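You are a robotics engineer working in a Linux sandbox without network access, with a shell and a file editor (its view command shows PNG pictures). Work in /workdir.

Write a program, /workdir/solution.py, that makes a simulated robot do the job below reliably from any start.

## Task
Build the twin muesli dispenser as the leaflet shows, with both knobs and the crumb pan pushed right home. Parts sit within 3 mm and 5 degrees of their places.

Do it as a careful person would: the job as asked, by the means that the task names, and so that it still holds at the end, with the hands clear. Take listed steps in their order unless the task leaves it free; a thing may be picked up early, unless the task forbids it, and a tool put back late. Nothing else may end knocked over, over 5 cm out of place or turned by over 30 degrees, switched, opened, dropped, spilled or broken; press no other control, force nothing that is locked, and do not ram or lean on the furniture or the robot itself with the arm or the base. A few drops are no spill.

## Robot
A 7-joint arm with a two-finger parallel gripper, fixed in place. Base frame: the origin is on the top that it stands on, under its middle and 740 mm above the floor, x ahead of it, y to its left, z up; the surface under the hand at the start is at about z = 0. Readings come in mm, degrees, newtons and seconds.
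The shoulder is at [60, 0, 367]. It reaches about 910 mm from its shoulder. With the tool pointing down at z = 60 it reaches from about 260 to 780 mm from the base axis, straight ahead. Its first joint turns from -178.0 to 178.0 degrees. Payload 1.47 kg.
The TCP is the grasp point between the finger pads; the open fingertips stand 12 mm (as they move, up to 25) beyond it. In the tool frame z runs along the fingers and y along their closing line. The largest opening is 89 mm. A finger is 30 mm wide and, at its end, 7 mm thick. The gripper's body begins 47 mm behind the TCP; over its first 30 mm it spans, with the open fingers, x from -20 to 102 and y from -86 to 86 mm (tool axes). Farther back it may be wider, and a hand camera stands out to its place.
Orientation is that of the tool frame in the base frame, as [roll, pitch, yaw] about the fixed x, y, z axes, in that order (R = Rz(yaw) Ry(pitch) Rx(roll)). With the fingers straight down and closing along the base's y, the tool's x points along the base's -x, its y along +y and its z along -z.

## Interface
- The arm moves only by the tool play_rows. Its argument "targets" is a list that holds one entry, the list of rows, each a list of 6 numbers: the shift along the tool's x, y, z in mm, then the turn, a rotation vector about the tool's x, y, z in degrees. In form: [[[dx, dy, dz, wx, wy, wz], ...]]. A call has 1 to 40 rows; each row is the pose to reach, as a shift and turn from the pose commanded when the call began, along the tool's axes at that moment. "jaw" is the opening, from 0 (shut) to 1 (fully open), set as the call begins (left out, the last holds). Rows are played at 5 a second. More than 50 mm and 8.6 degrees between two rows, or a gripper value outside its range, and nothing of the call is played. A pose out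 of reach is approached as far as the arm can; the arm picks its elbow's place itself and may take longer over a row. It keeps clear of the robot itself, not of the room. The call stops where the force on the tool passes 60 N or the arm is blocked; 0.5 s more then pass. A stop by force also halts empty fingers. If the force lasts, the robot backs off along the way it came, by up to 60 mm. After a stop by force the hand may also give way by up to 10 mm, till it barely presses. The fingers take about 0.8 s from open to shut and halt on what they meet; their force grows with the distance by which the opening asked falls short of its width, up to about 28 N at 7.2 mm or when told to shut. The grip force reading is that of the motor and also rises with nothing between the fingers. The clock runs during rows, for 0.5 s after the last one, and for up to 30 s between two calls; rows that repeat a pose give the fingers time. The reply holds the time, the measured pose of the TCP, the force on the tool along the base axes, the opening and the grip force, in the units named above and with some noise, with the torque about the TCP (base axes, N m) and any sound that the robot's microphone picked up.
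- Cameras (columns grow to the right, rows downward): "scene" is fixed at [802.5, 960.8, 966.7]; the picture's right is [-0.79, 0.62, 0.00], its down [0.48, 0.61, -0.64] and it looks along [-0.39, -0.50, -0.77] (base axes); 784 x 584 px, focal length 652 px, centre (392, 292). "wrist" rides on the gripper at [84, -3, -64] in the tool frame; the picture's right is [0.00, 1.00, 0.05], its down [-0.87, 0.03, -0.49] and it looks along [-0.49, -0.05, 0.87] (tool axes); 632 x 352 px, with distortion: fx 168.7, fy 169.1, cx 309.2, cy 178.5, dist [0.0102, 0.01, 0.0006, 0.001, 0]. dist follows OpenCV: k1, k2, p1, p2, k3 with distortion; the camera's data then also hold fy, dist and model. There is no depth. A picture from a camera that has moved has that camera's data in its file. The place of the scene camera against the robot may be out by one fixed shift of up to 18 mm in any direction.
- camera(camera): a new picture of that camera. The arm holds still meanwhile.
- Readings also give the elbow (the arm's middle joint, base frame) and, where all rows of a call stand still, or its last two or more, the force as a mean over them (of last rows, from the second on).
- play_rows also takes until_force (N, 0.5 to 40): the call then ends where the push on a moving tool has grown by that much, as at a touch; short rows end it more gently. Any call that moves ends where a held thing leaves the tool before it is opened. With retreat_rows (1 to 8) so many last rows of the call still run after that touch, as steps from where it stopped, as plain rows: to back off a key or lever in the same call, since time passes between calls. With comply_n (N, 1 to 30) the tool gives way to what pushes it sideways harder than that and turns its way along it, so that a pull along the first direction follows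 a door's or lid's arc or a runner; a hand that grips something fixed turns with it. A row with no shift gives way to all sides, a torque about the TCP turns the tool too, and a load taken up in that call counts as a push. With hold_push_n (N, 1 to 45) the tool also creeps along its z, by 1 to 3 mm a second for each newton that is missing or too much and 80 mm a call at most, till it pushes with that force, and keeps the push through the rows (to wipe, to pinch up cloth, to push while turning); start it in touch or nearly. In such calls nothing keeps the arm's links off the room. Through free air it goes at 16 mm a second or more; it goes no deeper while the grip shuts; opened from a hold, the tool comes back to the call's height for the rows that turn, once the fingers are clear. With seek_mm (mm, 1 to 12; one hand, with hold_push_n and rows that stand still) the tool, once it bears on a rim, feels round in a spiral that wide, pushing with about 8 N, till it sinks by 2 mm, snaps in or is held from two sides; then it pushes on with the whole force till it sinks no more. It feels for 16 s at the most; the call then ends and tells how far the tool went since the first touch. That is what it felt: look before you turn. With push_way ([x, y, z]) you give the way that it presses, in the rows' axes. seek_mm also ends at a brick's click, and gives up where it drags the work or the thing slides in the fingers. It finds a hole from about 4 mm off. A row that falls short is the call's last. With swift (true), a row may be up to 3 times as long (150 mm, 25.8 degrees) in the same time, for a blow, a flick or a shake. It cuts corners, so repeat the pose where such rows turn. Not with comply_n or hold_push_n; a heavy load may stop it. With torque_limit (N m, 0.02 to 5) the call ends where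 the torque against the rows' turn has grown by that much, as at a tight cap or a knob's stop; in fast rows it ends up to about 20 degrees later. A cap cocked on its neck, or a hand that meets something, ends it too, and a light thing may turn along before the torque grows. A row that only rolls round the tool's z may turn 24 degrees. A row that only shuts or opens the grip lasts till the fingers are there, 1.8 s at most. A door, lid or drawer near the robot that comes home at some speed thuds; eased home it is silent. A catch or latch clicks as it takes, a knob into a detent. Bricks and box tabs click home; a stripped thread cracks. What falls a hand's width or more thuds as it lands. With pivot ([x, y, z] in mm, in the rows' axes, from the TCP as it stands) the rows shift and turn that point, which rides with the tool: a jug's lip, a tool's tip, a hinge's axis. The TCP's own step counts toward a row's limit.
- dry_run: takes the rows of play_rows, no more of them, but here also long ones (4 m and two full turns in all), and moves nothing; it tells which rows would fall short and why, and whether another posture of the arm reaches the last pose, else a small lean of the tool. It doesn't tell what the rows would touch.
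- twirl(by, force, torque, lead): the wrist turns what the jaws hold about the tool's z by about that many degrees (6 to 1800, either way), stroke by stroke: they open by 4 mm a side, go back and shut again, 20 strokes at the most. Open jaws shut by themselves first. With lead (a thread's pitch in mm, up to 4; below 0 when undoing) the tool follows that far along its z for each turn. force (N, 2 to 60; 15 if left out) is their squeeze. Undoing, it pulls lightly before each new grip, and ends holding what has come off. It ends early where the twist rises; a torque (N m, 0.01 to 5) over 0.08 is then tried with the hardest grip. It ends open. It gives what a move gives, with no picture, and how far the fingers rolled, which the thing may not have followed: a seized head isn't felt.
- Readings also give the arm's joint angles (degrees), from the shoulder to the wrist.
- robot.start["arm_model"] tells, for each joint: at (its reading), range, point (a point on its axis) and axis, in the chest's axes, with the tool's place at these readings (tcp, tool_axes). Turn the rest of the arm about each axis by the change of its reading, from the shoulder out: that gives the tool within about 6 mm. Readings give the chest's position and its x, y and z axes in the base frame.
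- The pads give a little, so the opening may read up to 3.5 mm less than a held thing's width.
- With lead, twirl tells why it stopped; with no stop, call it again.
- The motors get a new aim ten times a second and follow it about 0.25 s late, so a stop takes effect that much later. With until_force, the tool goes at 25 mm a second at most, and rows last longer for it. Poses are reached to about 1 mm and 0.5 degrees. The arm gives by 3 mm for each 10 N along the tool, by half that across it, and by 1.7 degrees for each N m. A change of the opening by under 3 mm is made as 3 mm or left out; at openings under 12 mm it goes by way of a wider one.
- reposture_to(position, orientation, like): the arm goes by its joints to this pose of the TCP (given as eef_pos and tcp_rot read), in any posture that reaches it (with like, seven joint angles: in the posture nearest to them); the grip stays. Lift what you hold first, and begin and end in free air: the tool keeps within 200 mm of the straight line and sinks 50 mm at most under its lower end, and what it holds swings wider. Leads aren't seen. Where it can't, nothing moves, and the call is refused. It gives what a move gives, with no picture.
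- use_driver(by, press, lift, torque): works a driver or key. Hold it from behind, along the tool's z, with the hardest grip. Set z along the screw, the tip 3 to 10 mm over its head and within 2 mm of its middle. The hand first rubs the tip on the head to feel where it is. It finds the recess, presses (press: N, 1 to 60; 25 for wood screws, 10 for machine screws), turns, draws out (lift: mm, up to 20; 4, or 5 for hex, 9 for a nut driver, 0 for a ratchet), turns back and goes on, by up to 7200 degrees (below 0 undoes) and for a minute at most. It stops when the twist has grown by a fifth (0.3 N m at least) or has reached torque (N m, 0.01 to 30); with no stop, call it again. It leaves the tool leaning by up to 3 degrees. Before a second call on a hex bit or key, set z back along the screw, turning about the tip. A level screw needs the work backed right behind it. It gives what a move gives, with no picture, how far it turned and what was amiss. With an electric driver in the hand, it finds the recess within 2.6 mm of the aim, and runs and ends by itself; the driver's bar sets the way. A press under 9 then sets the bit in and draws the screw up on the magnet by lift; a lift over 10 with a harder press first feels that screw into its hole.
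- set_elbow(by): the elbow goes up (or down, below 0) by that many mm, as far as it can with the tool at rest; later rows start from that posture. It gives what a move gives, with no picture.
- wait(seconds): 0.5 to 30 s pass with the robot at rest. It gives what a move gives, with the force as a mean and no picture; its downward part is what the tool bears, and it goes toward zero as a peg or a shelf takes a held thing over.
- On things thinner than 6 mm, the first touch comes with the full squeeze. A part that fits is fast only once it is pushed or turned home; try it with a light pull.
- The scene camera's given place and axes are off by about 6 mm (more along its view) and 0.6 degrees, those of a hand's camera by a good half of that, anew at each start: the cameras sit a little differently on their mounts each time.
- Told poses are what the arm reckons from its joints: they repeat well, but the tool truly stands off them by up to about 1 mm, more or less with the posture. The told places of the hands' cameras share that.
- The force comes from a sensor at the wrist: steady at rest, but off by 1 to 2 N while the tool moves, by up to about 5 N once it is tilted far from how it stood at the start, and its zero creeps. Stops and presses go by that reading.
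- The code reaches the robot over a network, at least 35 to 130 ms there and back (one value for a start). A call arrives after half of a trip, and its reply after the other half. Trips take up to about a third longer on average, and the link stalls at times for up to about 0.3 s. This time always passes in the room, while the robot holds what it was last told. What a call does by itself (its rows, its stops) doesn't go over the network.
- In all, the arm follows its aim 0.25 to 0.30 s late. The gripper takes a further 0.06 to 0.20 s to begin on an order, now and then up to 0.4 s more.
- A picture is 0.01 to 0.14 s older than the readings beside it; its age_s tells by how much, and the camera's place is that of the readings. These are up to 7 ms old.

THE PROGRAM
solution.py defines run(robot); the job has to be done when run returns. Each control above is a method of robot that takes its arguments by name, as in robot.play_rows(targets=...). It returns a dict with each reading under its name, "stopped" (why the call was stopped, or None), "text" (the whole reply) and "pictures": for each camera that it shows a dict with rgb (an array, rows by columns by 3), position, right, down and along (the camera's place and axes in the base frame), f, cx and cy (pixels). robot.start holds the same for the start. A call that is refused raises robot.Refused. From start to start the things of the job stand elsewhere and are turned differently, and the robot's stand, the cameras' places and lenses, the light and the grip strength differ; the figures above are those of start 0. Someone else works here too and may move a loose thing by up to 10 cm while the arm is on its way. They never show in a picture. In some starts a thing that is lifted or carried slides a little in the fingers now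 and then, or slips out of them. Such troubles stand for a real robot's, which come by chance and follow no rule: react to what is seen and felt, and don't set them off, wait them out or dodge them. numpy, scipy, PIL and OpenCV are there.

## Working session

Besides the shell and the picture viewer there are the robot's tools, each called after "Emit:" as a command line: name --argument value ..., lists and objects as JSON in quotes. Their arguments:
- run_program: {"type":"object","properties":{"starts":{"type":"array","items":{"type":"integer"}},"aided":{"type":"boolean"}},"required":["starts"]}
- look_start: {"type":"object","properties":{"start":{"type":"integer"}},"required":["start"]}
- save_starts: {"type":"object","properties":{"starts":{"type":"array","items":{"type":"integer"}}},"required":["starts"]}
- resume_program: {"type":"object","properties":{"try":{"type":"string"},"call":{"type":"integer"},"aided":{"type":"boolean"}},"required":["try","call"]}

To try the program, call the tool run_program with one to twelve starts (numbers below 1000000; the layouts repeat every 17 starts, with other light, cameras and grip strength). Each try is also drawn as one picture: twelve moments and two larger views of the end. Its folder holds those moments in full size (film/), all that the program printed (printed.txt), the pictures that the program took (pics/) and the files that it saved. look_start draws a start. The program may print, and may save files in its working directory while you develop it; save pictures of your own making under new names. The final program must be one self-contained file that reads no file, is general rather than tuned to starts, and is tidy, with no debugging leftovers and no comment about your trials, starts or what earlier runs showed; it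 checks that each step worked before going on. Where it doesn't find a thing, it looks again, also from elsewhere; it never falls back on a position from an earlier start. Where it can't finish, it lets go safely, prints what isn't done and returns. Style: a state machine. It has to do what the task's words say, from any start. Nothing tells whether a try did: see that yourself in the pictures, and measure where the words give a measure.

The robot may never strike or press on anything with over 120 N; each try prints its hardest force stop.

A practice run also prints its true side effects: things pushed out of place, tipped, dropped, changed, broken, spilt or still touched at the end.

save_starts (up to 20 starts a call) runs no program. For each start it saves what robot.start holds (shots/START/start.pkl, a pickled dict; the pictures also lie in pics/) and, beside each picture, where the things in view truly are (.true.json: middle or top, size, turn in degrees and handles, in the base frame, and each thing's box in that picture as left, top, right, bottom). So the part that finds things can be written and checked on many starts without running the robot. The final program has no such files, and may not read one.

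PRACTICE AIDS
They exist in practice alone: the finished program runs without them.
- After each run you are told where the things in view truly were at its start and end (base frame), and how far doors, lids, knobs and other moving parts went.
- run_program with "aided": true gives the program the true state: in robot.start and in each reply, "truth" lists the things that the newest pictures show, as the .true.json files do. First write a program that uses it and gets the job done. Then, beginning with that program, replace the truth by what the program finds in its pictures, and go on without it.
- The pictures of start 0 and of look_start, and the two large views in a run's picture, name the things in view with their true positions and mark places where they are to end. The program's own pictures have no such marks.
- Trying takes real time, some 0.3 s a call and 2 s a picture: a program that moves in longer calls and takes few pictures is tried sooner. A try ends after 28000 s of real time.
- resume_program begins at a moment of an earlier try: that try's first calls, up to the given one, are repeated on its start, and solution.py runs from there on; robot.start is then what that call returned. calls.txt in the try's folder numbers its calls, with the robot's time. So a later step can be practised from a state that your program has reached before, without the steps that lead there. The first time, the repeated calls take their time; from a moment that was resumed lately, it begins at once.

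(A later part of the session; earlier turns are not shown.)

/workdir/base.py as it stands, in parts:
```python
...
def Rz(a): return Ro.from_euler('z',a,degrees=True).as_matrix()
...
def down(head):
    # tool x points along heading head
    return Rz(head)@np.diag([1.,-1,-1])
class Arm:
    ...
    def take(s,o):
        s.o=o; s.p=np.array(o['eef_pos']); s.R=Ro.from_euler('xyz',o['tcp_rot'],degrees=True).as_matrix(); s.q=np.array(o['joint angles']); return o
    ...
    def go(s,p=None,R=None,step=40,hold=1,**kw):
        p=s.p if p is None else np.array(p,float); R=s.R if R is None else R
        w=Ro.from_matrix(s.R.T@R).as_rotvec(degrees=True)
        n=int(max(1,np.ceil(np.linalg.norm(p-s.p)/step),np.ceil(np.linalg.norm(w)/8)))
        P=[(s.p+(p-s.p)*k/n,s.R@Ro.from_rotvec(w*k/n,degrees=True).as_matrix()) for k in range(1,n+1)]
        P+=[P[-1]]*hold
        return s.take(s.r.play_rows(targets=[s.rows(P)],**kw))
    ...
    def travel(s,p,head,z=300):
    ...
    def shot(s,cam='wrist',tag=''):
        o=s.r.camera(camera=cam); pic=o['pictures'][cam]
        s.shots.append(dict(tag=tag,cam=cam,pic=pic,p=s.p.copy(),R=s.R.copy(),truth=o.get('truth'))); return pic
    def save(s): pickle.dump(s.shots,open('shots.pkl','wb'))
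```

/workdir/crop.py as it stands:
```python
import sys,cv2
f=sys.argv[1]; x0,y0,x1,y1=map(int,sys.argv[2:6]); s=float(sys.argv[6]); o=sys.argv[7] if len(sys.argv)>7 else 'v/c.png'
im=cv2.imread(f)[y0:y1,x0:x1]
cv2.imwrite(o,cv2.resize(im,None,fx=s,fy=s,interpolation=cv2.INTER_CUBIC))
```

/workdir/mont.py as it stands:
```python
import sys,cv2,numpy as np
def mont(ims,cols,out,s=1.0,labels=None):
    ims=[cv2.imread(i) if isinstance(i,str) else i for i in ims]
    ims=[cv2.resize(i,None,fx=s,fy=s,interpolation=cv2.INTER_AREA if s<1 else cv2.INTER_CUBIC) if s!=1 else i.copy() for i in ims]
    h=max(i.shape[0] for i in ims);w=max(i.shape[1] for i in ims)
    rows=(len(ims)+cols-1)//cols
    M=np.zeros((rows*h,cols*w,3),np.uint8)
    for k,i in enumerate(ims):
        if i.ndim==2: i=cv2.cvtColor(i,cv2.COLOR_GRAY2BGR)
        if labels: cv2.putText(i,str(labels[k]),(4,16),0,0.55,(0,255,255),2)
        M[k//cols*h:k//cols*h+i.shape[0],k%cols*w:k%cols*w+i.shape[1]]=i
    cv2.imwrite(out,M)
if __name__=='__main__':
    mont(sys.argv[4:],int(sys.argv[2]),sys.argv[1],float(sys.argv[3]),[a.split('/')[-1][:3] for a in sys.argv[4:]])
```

```bash
cd /workdir; ls runs/003_start0 runs/003_start0/pics | head -30; cut -c1-400 runs/003_start0/printed.txt | head -42; head -5 runs/003_start0/calls.txt | cut -c1-300
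python3 - <<'E'
import pickle,cv2
from mont import mont
S=pickle.load(open('runs/003_start0/shots.pkl','rb'))
print([(i,s['tag']) for i,s in enumerate(S)])
im=[s['pic']['rgb'][:,:,::-1] for s in S]
mont(im[0:6],2,'v/m0.png',1.4,list(range(6)))
mont([i[60:352,150:480] for i in im[6:15]],3,'v/m1.png',1.8,list(range(6,15)))
E
```

```text
runs/003_start0:
calls.txt
film
film.png
pics
printed.txt
shots.pkl
solution.py

runs/003_start0/pics:
000_scene.json
000_scene.png
000_wrist.json
000_wrist.png
002_wrist.json
002_wrist.png
008_wrist.json
008_wrist.png
014_wrist.json
014_wrist.png
021_wrist.json
021_wrist.png
027_wrist.json
027_wrist.png
033_wrist.json
033_wrist.png
041_wrist.json
041_wrist.png
047_wrist.json
047_wrist.png
[{'name': 'crumb pan', 'centre': [487.0, 317.0, 18.0], 'size': [215.0, 113.0, 37.0], 'yaw': 94.0, 'tilt': 0, 'foot_top_z': [0.0, 36.0]}, {'name': 'muesli tag', 'centre': [508.0, 535.0, 29.0], 'size': [51.0, 4.0, 46.0], 'yaw': -99.0, 'tilt': 0, 'foot_top_z': [6.0, 52.0]}, {'name': 'chute', 'centre': [187.0, 66.0, 48.0], 'size': [57.0, 47.0, 96.0], 'yaw': 81.0, 'tilt': 0, 'foot_top_z': [0.0, 96.0]},
clock: 1.0
eef_pos: [204.7, 373.6, 395.2]
tcp_rot: [180.0, 0.0, -180.0]
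force: [-0.1, -0.1, 0.1]
wrist_torque: [0.02, -0.01, -0.01]
finger_gap: 88.8
grip_force: 0.2
joint angles: [60.9, -15.3, 7.0, 121.4, 1.9, 73.8, -112.9]
elbow: [41.0, -20.3, 663.1]
joints allow a turn about the tool's z of: [300.0, -60.0]
chest position: [0.2, 0.1, 366.9]
chest axes: [[1.0, 0.0, 0.0], [0.0, 1.0, 0.0], [0.0, 0.0, 1.0]] dict_keys(['stopped', 'text', 'clock', 'eef_pos', 'tcp_rot', 'force', 'wrist_torque', 'finger_gap', 'grip_force', 'joint angles', 'elbow', "joints allow a turn about the tool's z of", 'chest position', 'chest axes', 'truth', 'pictures']) dict_keys([])
taken dict_keys(['stopped', 'text', 'taken', 'truth', 'pictures'])
leaf [ 30. 640. 300.] [ 30.  639.6 299.9] [70.8 38.8 20.3 72.  13.2 72.9 82.9] None 10.1 [-0.6, 0.0, 0.4]
leaf [ 60. 660. 260.] [ 59.9 660.  259.2] [64.9 50.1 24.2 63.4 16.9 75.2 76.8] None 15.8 [-1.1, -0.1, 0.2]
stand [270. 313. 200.] [269.9 312.7 199.9] [ 59.4  -5.5  -3.2 146.4  -1.2  39.   57.5] None 24.4 [0.0, 0.0, 0.2]
stand [300. 283. 200.] [300.2 282.9 200.6] [ 62.7  -6.7 -13.3 147.3  -2.1  39.2 -39.1] None 31.1 [0.0, 0.0, 0.0]
stand [328.19 302.74 200.  ] [328.2 302.5 199.3] [  69.4   -0.5  -20.9  140.8   -0.5   39.7 -111.4] None 36.8 [0.0, 0.0, 0.3]
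stand [420. 300. 170.] [420.6 299.3 170.4] [ 52.7  28.5 -22.7 107.   27.   70.1  22. ] None 46.7 [-0.8, 0.1, 0.4]
chute [121. 374. 165.] [121.  374.7 164.7] [ 85.7   0.6  -5.  146.9   0.   32.7  80.5] None 53.0 [0.1, 0.0, 0.1]
chute [151. 344. 165.] [151.6 343.7 164.5] [ 95.4  -3.6 -20.6 151.7  -2.6  32.  -13.2] None 59.6 [-0.1, 0.2, 0.2]
chute [179.19 363.74 165.  ] [179.  364.4 164.3] [101.5   1.4 -29.4 146.4   0.9  32.5 -89. ] None 65.7 [-0.1, 0.2, 0.1]
wheel [351.21 571.84  65.  ] [351.2 572.   64.8] [ 88.8  61.7 -36.9  78.7  41.7  53.3  61.2] None 76.2 [0.2, -0.1, -0.1]
wheel [351.59 557.19  65.  ] [352.  557.3  65.5] [ 85.5  57.  -30.7  83.6  34.6  49.1  20.5] None 83.1 [-0.1, 0.0, 0.2]
wheel [362.51 546.46  65.  ] [362.5 547.9  65.9] [ 79.7  54.1 -23.9  85.4  26.9  46.2 -22.2] None 89.7 [-0.2, -0.1, 0.2]
wheel [377.81 546.59  65.  ] [377.9 547.1  65.2] [ 72.8  53.8 -17.   83.6  19.9  45.4 -64.4] None 96.6 [-0.1, 0.0, 0.2]
wheel [388.54 557.51  65.  ] [388.6 557.9  64.9] [  68.5   56.   -12.3   78.    13.5   47.6 -106. ] None 103.4 [-0.1, 0.0, 0.1]
knob [451.05 474.4   72.  ] [451.  474.2  72.2] [ 78.5  55.9 -36.1  87.9  39.7  49.8  32. ] None 114.1 [0.0, 0.0, 0.0]
knob [455.91 459.88  72.  ] [455.8 460.3  72.7] [ 73.9  52.2 -30.2  91.1  33.6  46.  -11.5] None 120.8 [-0.1, 0.1, 0.1]
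knob [469.6  453.05  72.  ] [469.8 453.   72.1] [ 67.   50.7 -23.3  90.4  25.8  44.3 -53.3] None 127.5 [-0.2, 0.3, 0.0]
knob [484.12 457.91  72.  ] [483.8 458.   72.5] [ 60.8  51.5 -17.3  86.4  19.6  45.3 -95.2] None 134.3 [-0.3, 0.1, -0.1]
knob [490.95 471.6   72.  ] [491.  471.7  72.6] [  55.3   53.2  -10.3   81.6   11.7   46.4 -134.9] None 141.0 [-0.1, 0.1, 0.1]
tag [498.12 536.56  72.  ] [498.4 536.7  72.5] [ 69.1  71.2 -36.6  56.3  39.2  62.9  44.4] None 152.2 [-0.3, 0.0, 0.1]
tag [506.44 525.12  72.  ] [506.2 525.1  72.9] [ 63.1  67.  -24.9  59.2  27.3  59.  -43.6] None 160.2 [-0.2, 0.3, 0.1]
tag [517.88 533.44  72.  ] [518.3 533.3  72.7] [  54.8   69.1  -11.3   51.5   12.2   60.2 -126.5] None 168.3 [-0.1, 0.1, 0.0]
lid [516. 645.  60.] [513.2 559.8 218.2] [ 52.6  70.3  -7.2  24.9   6.8  84.3 -74. ] None 174.6 [0.0, 0.5, 0.1]
lid [526. 635.  60.] [511.1 561.6 213.6] [ 52.6  70.8  -6.5  24.6   6.1  84.3 -71.5] None 178.2 [0.2, 0.2, 0.0]
pan [490.02 316.3  100.  ] [490.4 317.2 101.3] [ 55.5  34.3 -19.7 112.7  18.5  36.1  19.9] None 185.5 [0.1, 0.1, 0.0]
pan [500.7  307.02 100.  ] [501.  307.2 100.1] [ 45.   33.4 -10.5 112.3  10.2  35.2 -66.2] None 193.0 [0.3, 0.0, -0.1]
hopper [343. 784. 180.] [390.4 633.2 238.8] [64.4 67.9 -8.6 25.8  7.9 86.5 31.3] None 199.1 [0.1, 0.2, 0.1]
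hopper [362.3  764.01 180.  ] [388.4 633.8 237.8] [63.9 70.8 -7.5 20.4  7.1 89.  30.4] None 202.7 [0.2, 0.1, 0.0]
1 1.0 s play_rows
2 1.1 s camera
3 4.4 s play_rows
4 7.6 s play_rows
5 9.3 s play_rows
[(0, 'leaf'), (1, 'leaf'), (2, 'stand'), (3, 'stand'), (4, 'stand'), (5, 'stand'), (6, 'chute'), (7, 'chute'), (8, 'chute'), (9, 'wheel'), (10, 'wheel'), (11, 'wheel'), (12, 'wheel'), (13, 'wheel'), (14, 'knob'), (15, 'knob'), (16, 'knob'), (17, 'knob'), (18, 'knob'), (19, 'tag'), (20, 'tag'), (21, 'tag'), (22, 'lid'), (23, 'lid'), (24, 'pan'), (25, 'pan'), (26, 'hopper'), (27, 'hopper'), (28, 'hopper')]
```

View /workdir/v/m0.png

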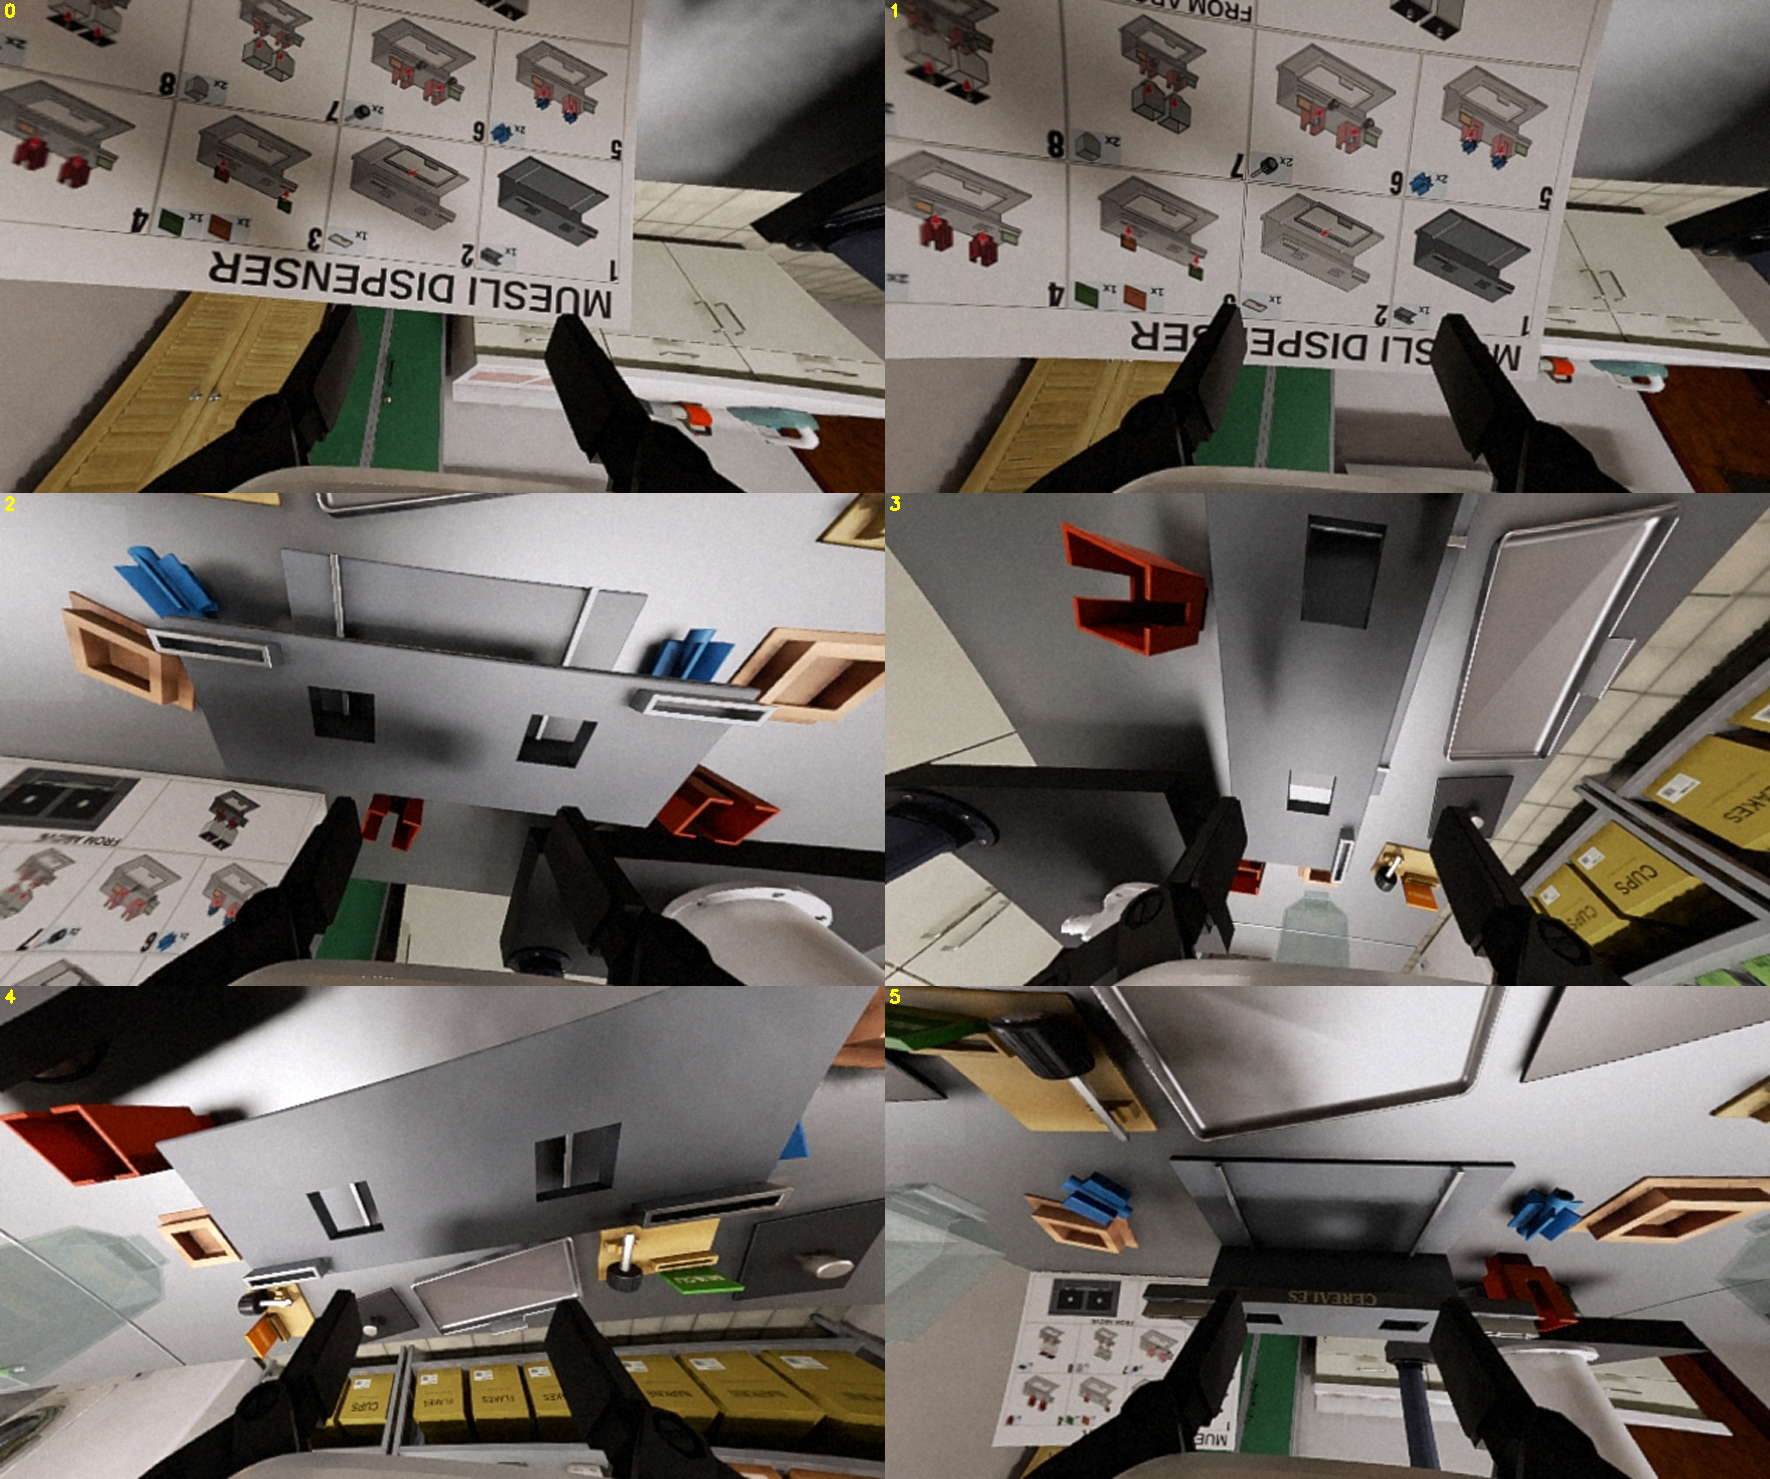

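View /workdir/v/m1.png

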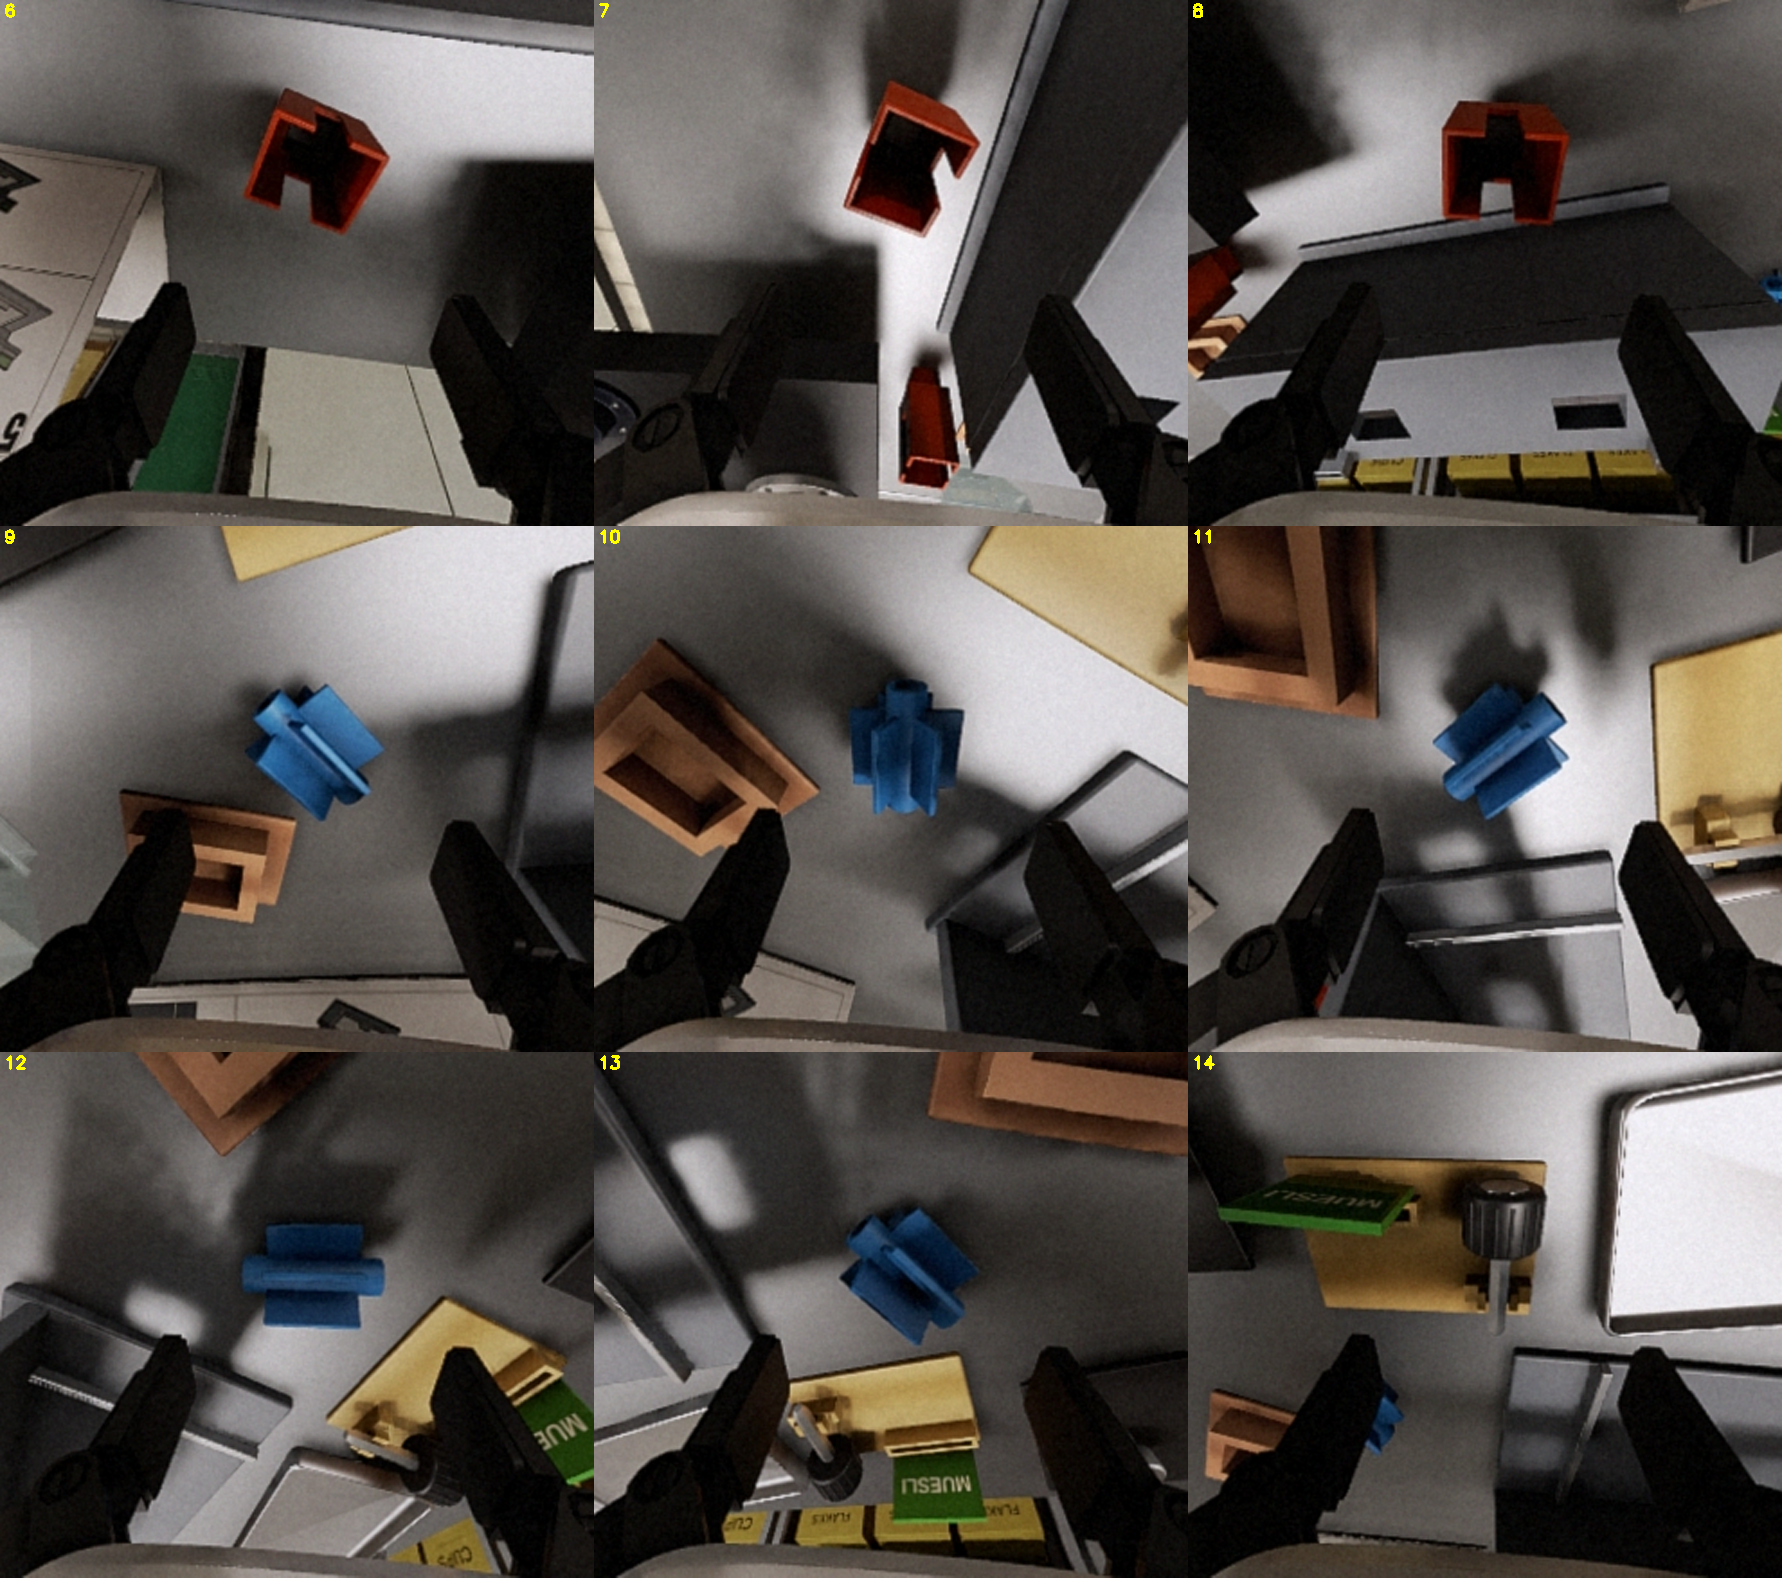

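```bash
cd /workdir && python3 - <<'E'
import pickle,cv2
from mont import mont
S=pickle.load(open('runs/003_start0/shots.pkl','rb'))
im=[s['pic']['rgb'][:,:,::-1] for s in S]
mont([i[100:280,220:420] for i in im[14:22]]+[im[24][100:280,220:420]],3,'v/m0.png',2.8,list(range(14,22))+[24])
mont([im[24],im[25],im[27],im[28]],2,'v/m1.png',1.3,[24,25,27,28])
E
```

```text
(no output)
```

View /workdir/v/m0.png

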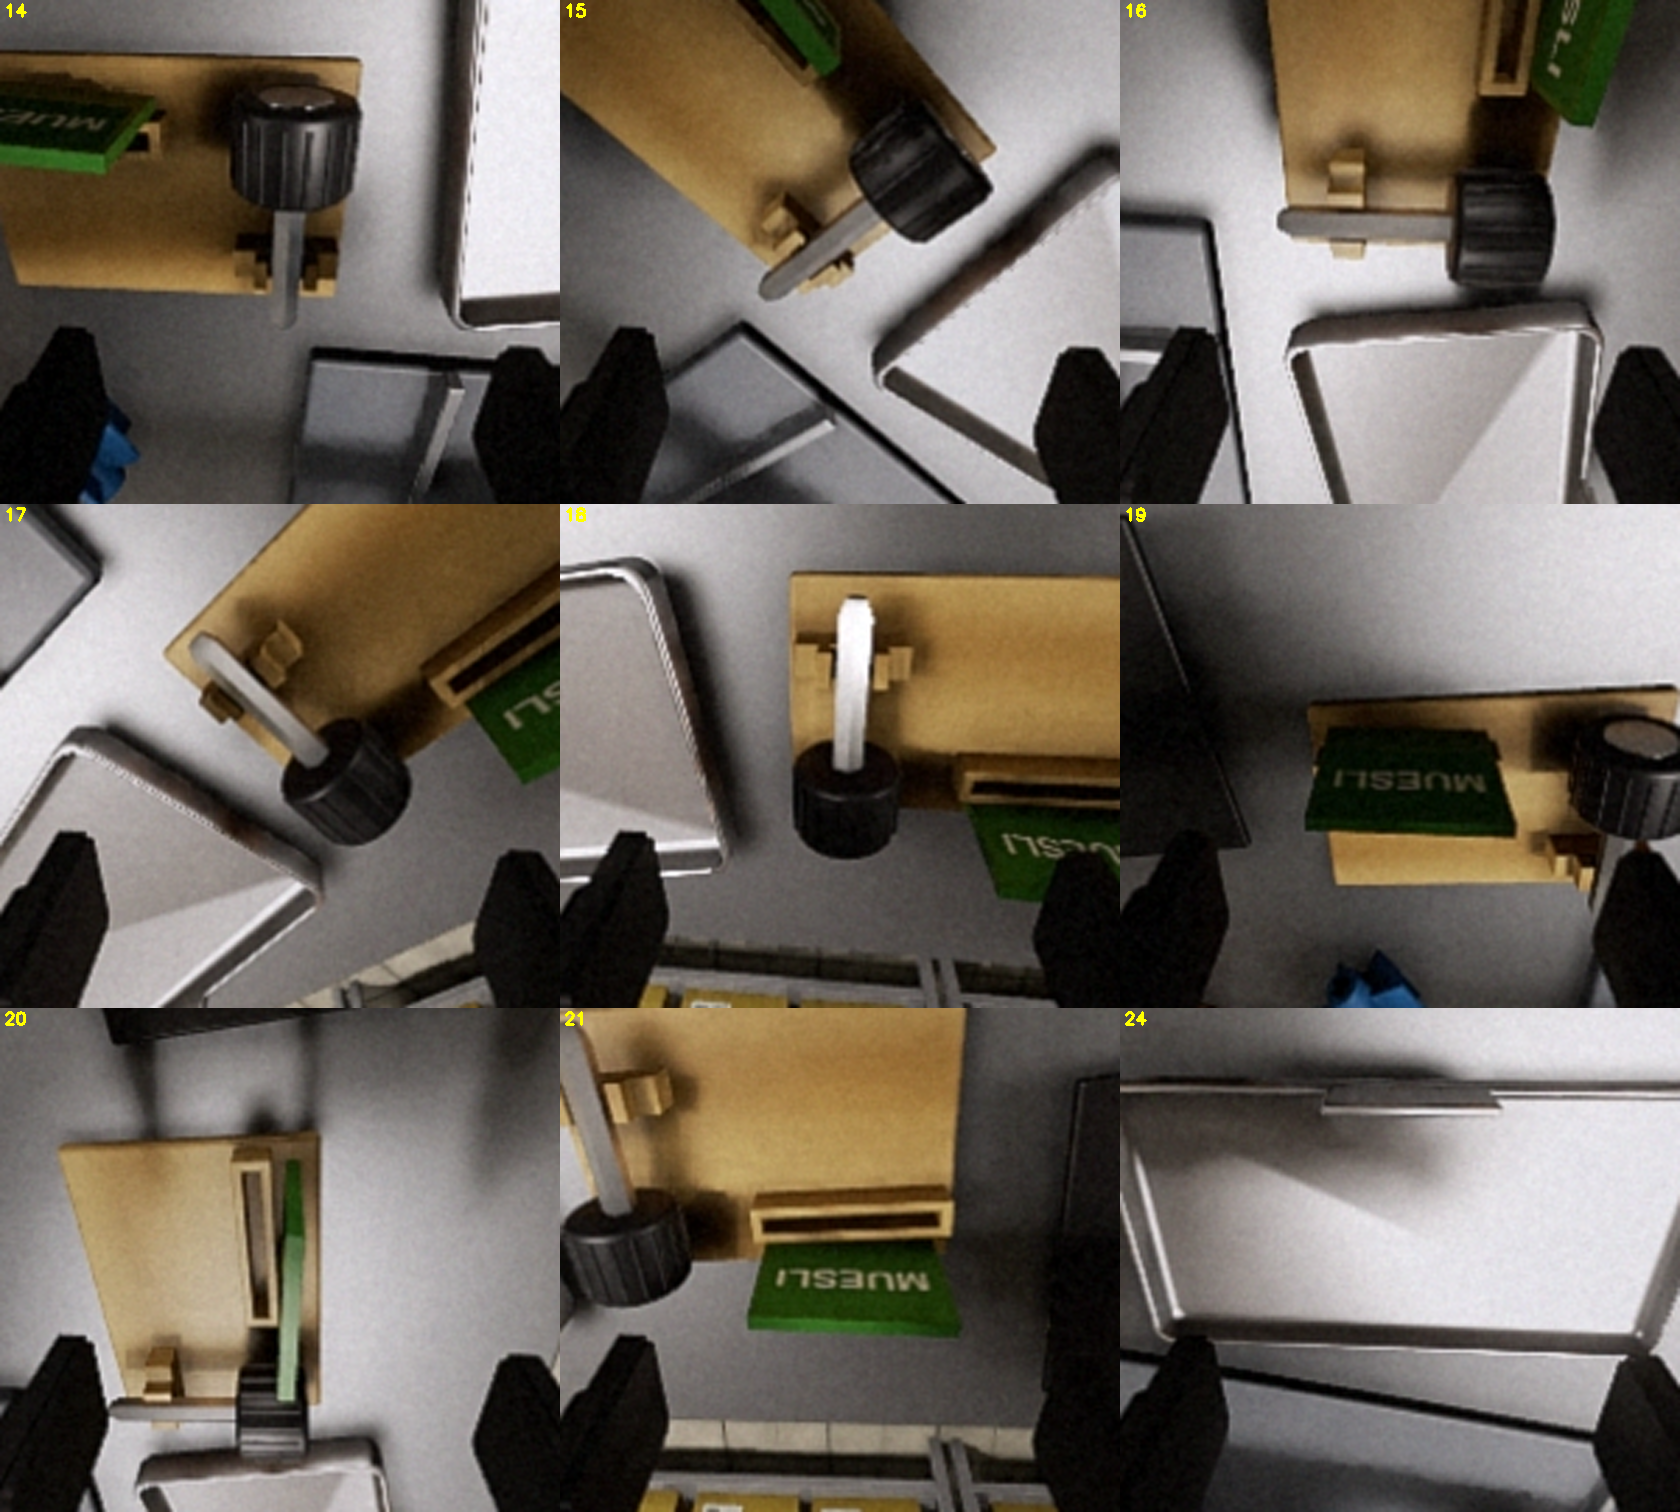

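View /workdir/v/m1.png

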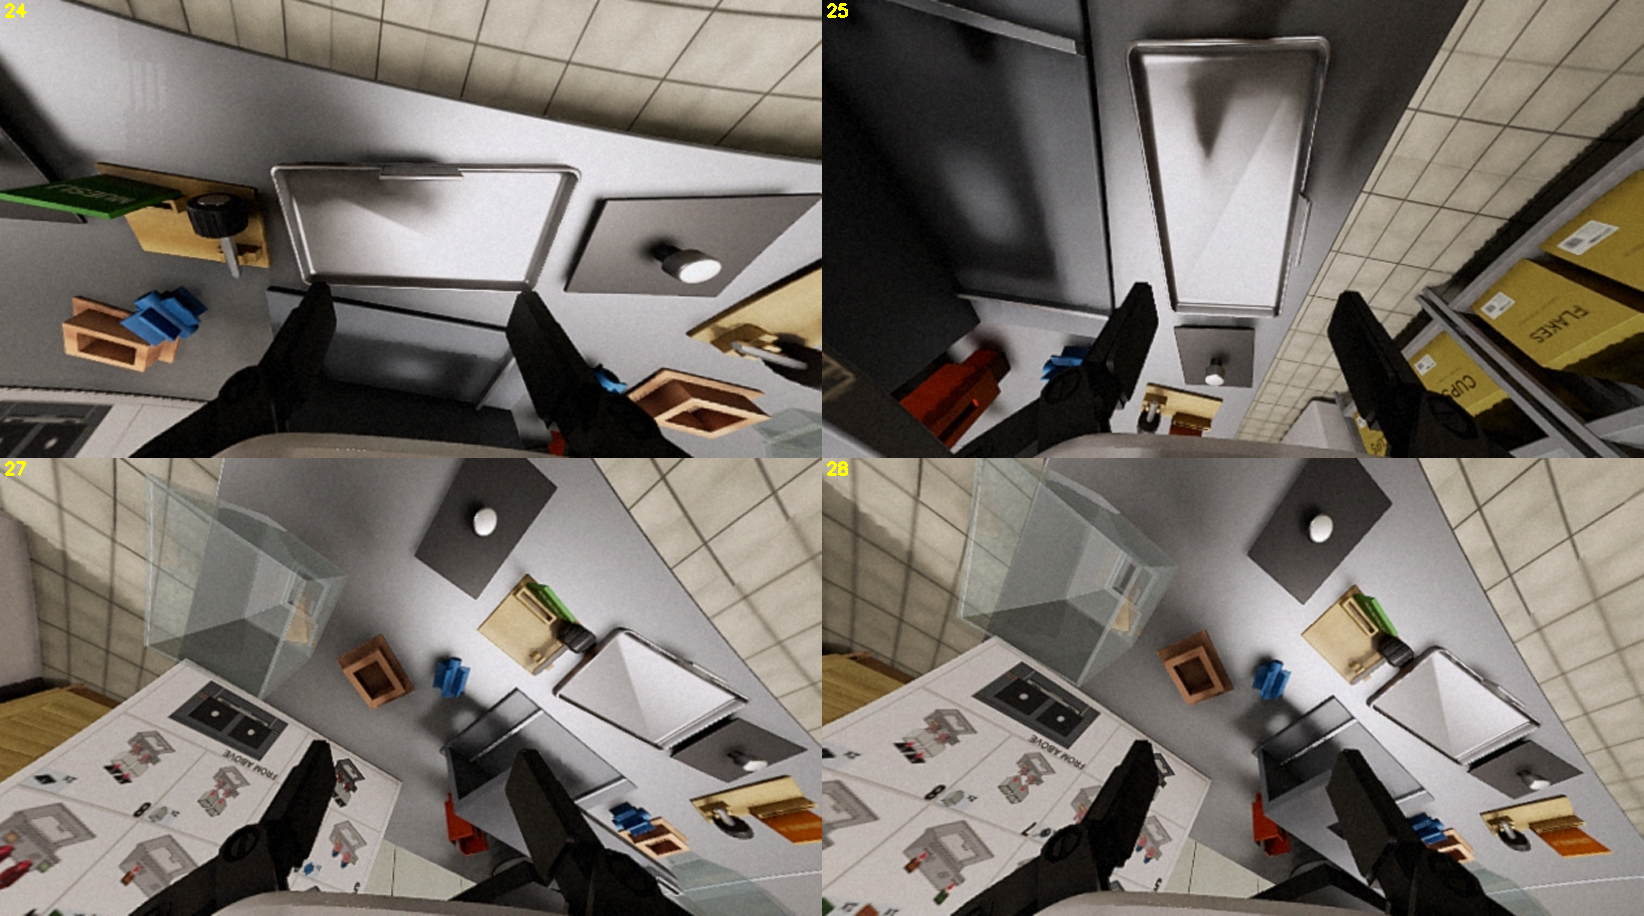

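```bash
cd /workdir && cat base.py > solution.py; cat >> solution.py <<'E'
def run(robot):
    a=Arm(robot)
    sc=robot.start['pictures']['scene']
    def rpy(R): return [float(x) for x in Ro.from_matrix(R).as_euler('xyz',degrees=True)]
    def show(tag,c,head,z,gap,off,dist=260):
        a.travel([c[0],c[1],z+100],head,z=300)
        a.go([c[0],c[1],z+70],down(head),jaw=gap/89,hold=3); a.shot(tag=tag+'_pre')
        f0=a.take(robot.wait(seconds=1)); 
        a.go([c[0],c[1],z],down(head),step=15); a.go([c[0],c[1],z],down(head))
        o=a.go(jaw=0,hold=4); a.go([c[0],c[1],z+70],down(head),step=10)
        f1=a.take(robot.wait(seconds=1)); a.shot(tag=tag+'_held')
        print(tag,'gap',o['finger_gap'],f1['finger_gap'],o['grip_force'],np.array(f1['force'])-f0['force'],np.array(f1['wrist_torque'])-f0['wrist_torque'])
        a.go([c[0],c[1],400],down(head)); q=a.q.copy(); back=(a.p.copy(),a.R.copy())
        ctr=sc['position']+sc['along']*dist
        up=-sc['down']
        for lean,rolls in ((90,(0,90)),(30,(20,))):
            # tool z leans from "towards the camera"
            zt=-sc['along']*np.cos(np.radians(lean))+sc['down']*np.sin(np.radians(lean))
            y=sc['right']; R0=np.column_stack([np.cross(y,zt),y,zt])
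            R0=Ro.from_matrix(R0).as_matrix()
            cc=ctr+(sc['along']*110 if lean==90 else 0)
            for roll in rolls:
                R=R0@Rz(roll+180)
                try:
                    o=a.take(robot.reposture_to(position=[float(x) for x in cc-R@off],orientation=rpy(R)))
                    a.take(robot.wait(seconds=0.5))
                    a.shot('scene',tag); print(tag,lean,roll,a.q,o['stopped'],o['finger_gap'])
                except robot.Refused as e: print('refused',e)
        a.take(robot.reposture_to(position=[float(x) for x in back[0]],orientation=rpy(back[1]),like=[float(x) for x in q]))
        a.go([c[0],c[1],z+30],down(head)); o=a.go([c[0],c[1],z],down(head),until_force=4); a.go(jaw=gap/89,hold=4); a.go([c[0],c[1],z+70],down(head))
    show('chute',[287,391],38,90,80,[0,0,45])
    show('wheel',[362,331],74,32,80,[0,0,14],230)
    show('knob',[424+24*np.cos(np.radians(-10)),-224+24*np.sin(np.radians(-10))],-10,37,50,[-20,0,14],230)
    show('lid',[529,257],58,40,50,[0,0,30])
    show('hopper',[427+43,463-2],87,162,40,[0,40,80],330)
    show('pan',[479+55,15],89,42,30,[0,40,30],330)
    a.save()
E
```

```text
(no output)
```

Emit:
run_program --starts '[14]' --aided true

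```text
start 14: the program crashed; ended at 231 s after 144 calls; force stops 2, the hardest at 79 N; side effects: mu pan is still touched; picture: runs/004_start14/film.png
truly, at the start (base frame, mm): crumb pan middle [479.0, 16.0, 16.0], turned 89.0 degrees; muesli tag middle [360.0, -341.0, 27.0], turned 84.0 degrees; chute middle [226.0, -139.0, 46.0], turned 40.0 degrees; paddle wheel middle [307.0, -125.0, 18.0], turned 87.0 degrees; portion knob middle [424.0, -224.0, 20.0], turned 80.0 degrees; hopper middle [219.0, -316.0, 75.0], turned -131.0 degrees; hopper lid middle [529.0, 257.0, 14.0], turned 58.0 degrees; granola tag middle [484.0, -155.0, 27.0], turned -114.0 degrees; chute middle [287.0, 391.0, 46.0], turned -52.0 degrees; paddle wheel middle [362.0, 331.0, 18.0], turned 74.0 degrees; portion knob middle [389.0, -278.0, 20.0], turned -96.0 degrees; hopper middle [427.0, 463.0, 84.0], turned -93.0 degrees; hopper lid middle [617.0, 520.0, 14.0], turned 170.0 degrees; dispenser stand middle [306.0, 94.0, 68.0], turned 76.0 degrees; hopper holder middle [427.0, 463.0, 9.0], turned 87.0 degrees
truly, at the end (base frame, mm): crumb pan middle [584.0, -8.0, 860.0], turned -112.0 degrees; muesli tag middle [360.0, -341.0, 27.0], turned 84.0 degrees; chute middle [226.0, -139.0, 46.0], turned 40.0 degrees; paddle wheel middle [307.0, -125.0, 18.0], turned 87.0 degrees; portion knob middle [425.0, -224.0, 20.0], turned 80.0 degrees; hopper middle [219.0, -316.0, 75.0], turned -131.0 degrees; hopper lid middle [530.0, 258.0, 14.0], turned 58.0 degrees; granola tag middle [484.0, -155.0, 27.0], turned -114.0 degrees; chute middle [286.0, 391.0, 46.0], turned -52.0 degrees; paddle wheel middle [362.0, 331.0, 18.0], turned 74.0 degrees; portion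 knob middle [389.0, -278.0, 20.0], turned -96.0 degrees; hopper middle [428.0, 473.0, 84.0], turned -93.0 degrees; hopper lid middle [617.0, 520.0, 14.0], turned 170.0 degrees
chute gap 57.9 57.9 27.8 [-0.2  0.  -0.9] [ 0.   -0.03  0.  ]
chute 90 0 [ 29.  -21.1  -9.3  88.1 -53.9  55.2  47.4] None 57.9
chute 90 90 [ -0.6 -21.3   9.   89.2 -38.3  48.1 130.2] None 57.9
refused it found no way there; nothing moved
wheel gap 0.0 0.0 20.1 [-2.5 -0.3  5.7] [ 0.51 -0.39  0.21]
wheel 90 0 [  8.9 -12.7   0.7  78.2 -40.6  50.3  38.3] None 0.0
wheel 90 90 [ -5.4 -13.2  11.3  78.7 -35.1  48.3 125.6] None 0.0
wheel 30 20 [  36.3   -8.3  -29.2   82.6 -151.2   38.4  152.3] None 0.0
knob gap 32.6 32.6 28.0 [ 0.1  0.2 -0.3] [-0.03  0.01  0.  ]
knob 90 0 [ 13.6  -9.   -2.9  71.  -40.5  53.5  36. ] None 32.6
knob 90 90 [ -8.  -15.2  10.5  81.  -31.8  46.6 122.8] None 32.6
knob 30 20 [  37.4  -10.3  -29.3   82.3 -150.6   37.1  150.1] None 32.6
lid gap 22.7 22.7 27.7 [-0.2  0.1 -1.8] [-0.01 -0.04  0.  ]
lid 90 0 [ -2.8 -19.9   9.4  89.1 -37.   45.7  39.2] None 22.7
lid 90 90 [ -4.3 -19.8  10.6  88.8 -36.5  46.  128.6] None 22.7
refused it found no way there; nothing moved
hopper gap 3.2 3.2 24.5 [-0.1 -0.3 -1.4] [ 0.03 -0.07  0.  ]
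hopper 90 0 [ 17.1 -28.6   5.6 102.8 -54.2  54.1  57. ] None 3.2
hopper 90 90 [  1.6 -29.4   9.2  98.5 -40.   48.5 133. ] None 3.2
refused it found no way there; nothing moved
pan gap 3.8 3.8 26.1 [ 0.1  0.1 -1.7] [-0.02 -0.09 -0.01]
pan 90 0 [ 13.1 -23.7   3.6 101.8 -53.6  46.8  56.2] None 3.8
pan 90 90 [ -1.  -23.9   8.1  97.2 -40.2  42.9 133.3] None 3.8
refused it found no way there; nothing moved
Traceback (most recent call last):
  File "solution.py", line 74, in run
    show('pan',[479+55,15],89,42,30,[0,40,30],330)
    ~~~~^^^^^^^^^^^^^^^^^^^^^^^^^^^^^^^^^^^^^^^^^^
  File "solution.py", line 67, in show
    a.take(robot.reposture_to(position=[float(x) for x in back[0]],orientation=rpy(back[1]),like=[float(x) for x in q]))
           ~~~~~~~~~~~~~~~~~~^^^^^^^^^^^^^^^^^^^^^^^^^^^^^^^^^^^^^^^^^^^^^^^^^^^^^^^^^^^^^^^^^^^^^^^^^^^^^^^^^^^^^^^^^^
Refused: it found no way there; nothing moved
```

Emit:
save_starts --starts '[17,18,19,20,21,22,23,24,25,26,27,28,29,30,31,32,33]'

```text
shots/17: start.pkl, pics/000_scene.true.json, pics/000_wrist.true.json
shots/18: start.pkl, pics/000_scene.true.json, pics/000_wrist.true.json
shots/19: start.pkl, pics/000_scene.true.json, pics/000_wrist.true.json
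shots/20: start.pkl, pics/000_scene.true.json, pics/000_wrist.true.json
shots/21: start.pkl, pics/000_scene.true.json, pics/000_wrist.true.json
shots/22: start.pkl, pics/000_scene.true.json, pics/000_wrist.true.json
shots/23: start.pkl, pics/000_scene.true.json, pics/000_wrist.true.json
shots/24: start.pkl, pics/000_scene.true.json, pics/000_wrist.true.json
shots/25: start.pkl, pics/000_scene.true.json, pics/000_wrist.true.json
shots/26: start.pkl, pics/000_scene.true.json, pics/000_wrist.true.json
shots/27: start.pkl, pics/000_scene.true.json, pics/000_wrist.true.json
shots/28: start.pkl, pics/000_scene.true.json, pics/000_wrist.true.json
shots/29: start.pkl, pics/000_scene.true.json, pics/000_wrist.true.json
start 30: the simulator could not run this start; take another
shots/31: start.pkl, pics/000_scene.true.json, pics/000_wrist.true.json
shots/32: start.pkl, pics/000_scene.true.json, pics/000_wrist.true.json
shots/33: start.pkl, pics/000_scene.true.json, pics/000_wrist.true.json
```

```bash
cd /workdir; python3 - <<'E'
import pickle,cv2,json
from mont import mont
S=pickle.load(open('runs/004_start14/shots.pkl','rb')) if 0 else None
import glob
f=sorted(glob.glob('runs/004_start14/pics/*_scene.png'))[1:]
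print(f)
mont([cv2.imread(x)[60:540,130:650] for i,x in enumerate(f) if i not in (2,3,4)],4,'v/m0.png',0.9,[x[-13:-10] for i,x in enumerate(f) if i not in (2,3,4)])
f=sorted(glob.glob('runs/004_start14/pics/*_wrist.png'))[1:]
mont(f,3,'v/m1.png',0.85,[x[-13:-10] for x in f])
for s in (0,4,8,1):
  for k in (s,s+17):
    print(k,[(t['name'][:6],t['centre'],t['yaw'],t['tilt'],t['size'][0]) for t in json.load(open(f'shots/{k}/pics/000_scene.true.json'))['things'] if t['name'] in('hopper','muesli tag','portion knob')])
E
```

```text
['runs/004_start14/pics/019_scene.png', 'runs/004_start14/pics/022_scene.png', 'runs/004_start14/pics/048_scene.png', 'runs/004_start14/pics/051_scene.png', 'runs/004_start14/pics/054_scene.png', 'runs/004_start14/pics/080_scene.png', 'runs/004_start14/pics/083_scene.png', 'runs/004_start14/pics/086_scene.png', 'runs/004_start14/pics/110_scene.png', 'runs/004_start14/pics/113_scene.png', 'runs/004_start14/pics/137_scene.png', 'runs/004_start14/pics/140_scene.png', 'runs/004_start14/pics/164_scene.png', 'runs/004_start14/pics/167_scene.png']
0 [('muesli', [508.0, 535.0, 29.0], -99.0, 0, 51.0), ('portio', [404.0, -4.0, 22.0], -13.0, 90, 33.0), ('hopper', [279.0, -138.0, 76.0], 178.0, 0, 113.0), ('portio', [471.0, 473.0, 22.0], 86.0, 90, 33.0), ('hopper', [363.0, 784.0, 76.0], 178.0, 0, 113.0)]
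17 [('muesli', [508.0, 535.0, 29.0], -99.0, 0, 51.0), ('portio', [404.0, -4.0, 22.0], -13.0, 90, 33.0), ('hopper', [279.0, -138.0, 76.0], 178.0, 0, 113.0), ('portio', [471.0, 473.0, 22.0], 86.0, 90, 33.0), ('hopper', [364.0, 784.0, 76.0], 178.0, 0, 113.0)]
4 [('muesli', [319.0, -105.0, 20.0], -154.0, 0, 47.0), ('portio', [479.0, 587.0, 14.0], -116.0, 90, 30.0), ('hopper', [400.0, 18.0, 34.0], -101.0, 90, 104.0), ('portio', [390.0, -111.0, 14.0], -144.0, 90, 30.0), ('hopper', [185.0, 693.0, 64.0], 178.0, 0, 104.0)]
21 [('muesli', [496.0, 582.0, 20.0], 71.0, 0, 47.0), ('portio', [443.0, 130.0, 14.0], 78.0, 90, 30.0), ('hopper', [395.0, 21.0, 34.0], -91.0, 90, 104.0), ('portio', [468.0, 536.0, 14.0], 61.0, 90, 30.0), ('hopper', [185.0, 693.0, 64.0], 178.0, 0, 104.0)]
8 [('muesli', [277.0, -396.0, 20.0], 11.0, 0, 49.0), ('portio', [449.0, -245.0, 14.0], 79.0, 90, 31.0), ('hopper', [144.0, -305.0, 65.0], -44.0, 0, 108.0), ('portio', [223.0, -397.0, 14.0], 12.0, 90, 31.0), ('hopper', [636.0, 497.0, 34.0], -134.0, 90, 108.0)]
25 [('muesli', [277.0, -396.0, 20.0], 11.0, 0, 49.0), ('portio', [449.0, -245.0, 14.0], 79.0, 90, 31.0), ('hopper', [144.0, -306.0, 65.0], -44.0, 0, 108.0), ('portio', [223.0, -397.0, 14.0], 12.0, 90, 31.0), ('hopper', [630.0, 515.0, 34.0], -126.0, 90, 108.0)]
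1 [('muesli', [511.0, 504.0, 21.0], 98.0, 0, 50.0), ('portio', [474.0, 2.0, 14.0], 95.0, 90, 32.0), ('hopper', [225.0, -8.0, 76.0], -89.0, 0, 110.0), ('portio', [506.0, 421.0, 14.0], 99.0, 90, 32.0), ('hopper', [371.0, 763.0, 67.0], 2.0, 0, 110.0)]
18 [('muesli', [511.0, 504.0, 21.0], 98.0, 0, 50.0), ('portio', [474.0, 2.0, 14.0], 95.0, 90, 32.0), ('hopper', [225.0, -8.0, 76.0], -89.0, 0, 110.0), ('portio', [506.0, 421.0, 14.0], 99.0, 90, 32.0), ('hopper', [371.0, 763.0, 67.0], 2.0, 0, 110.0)]
```

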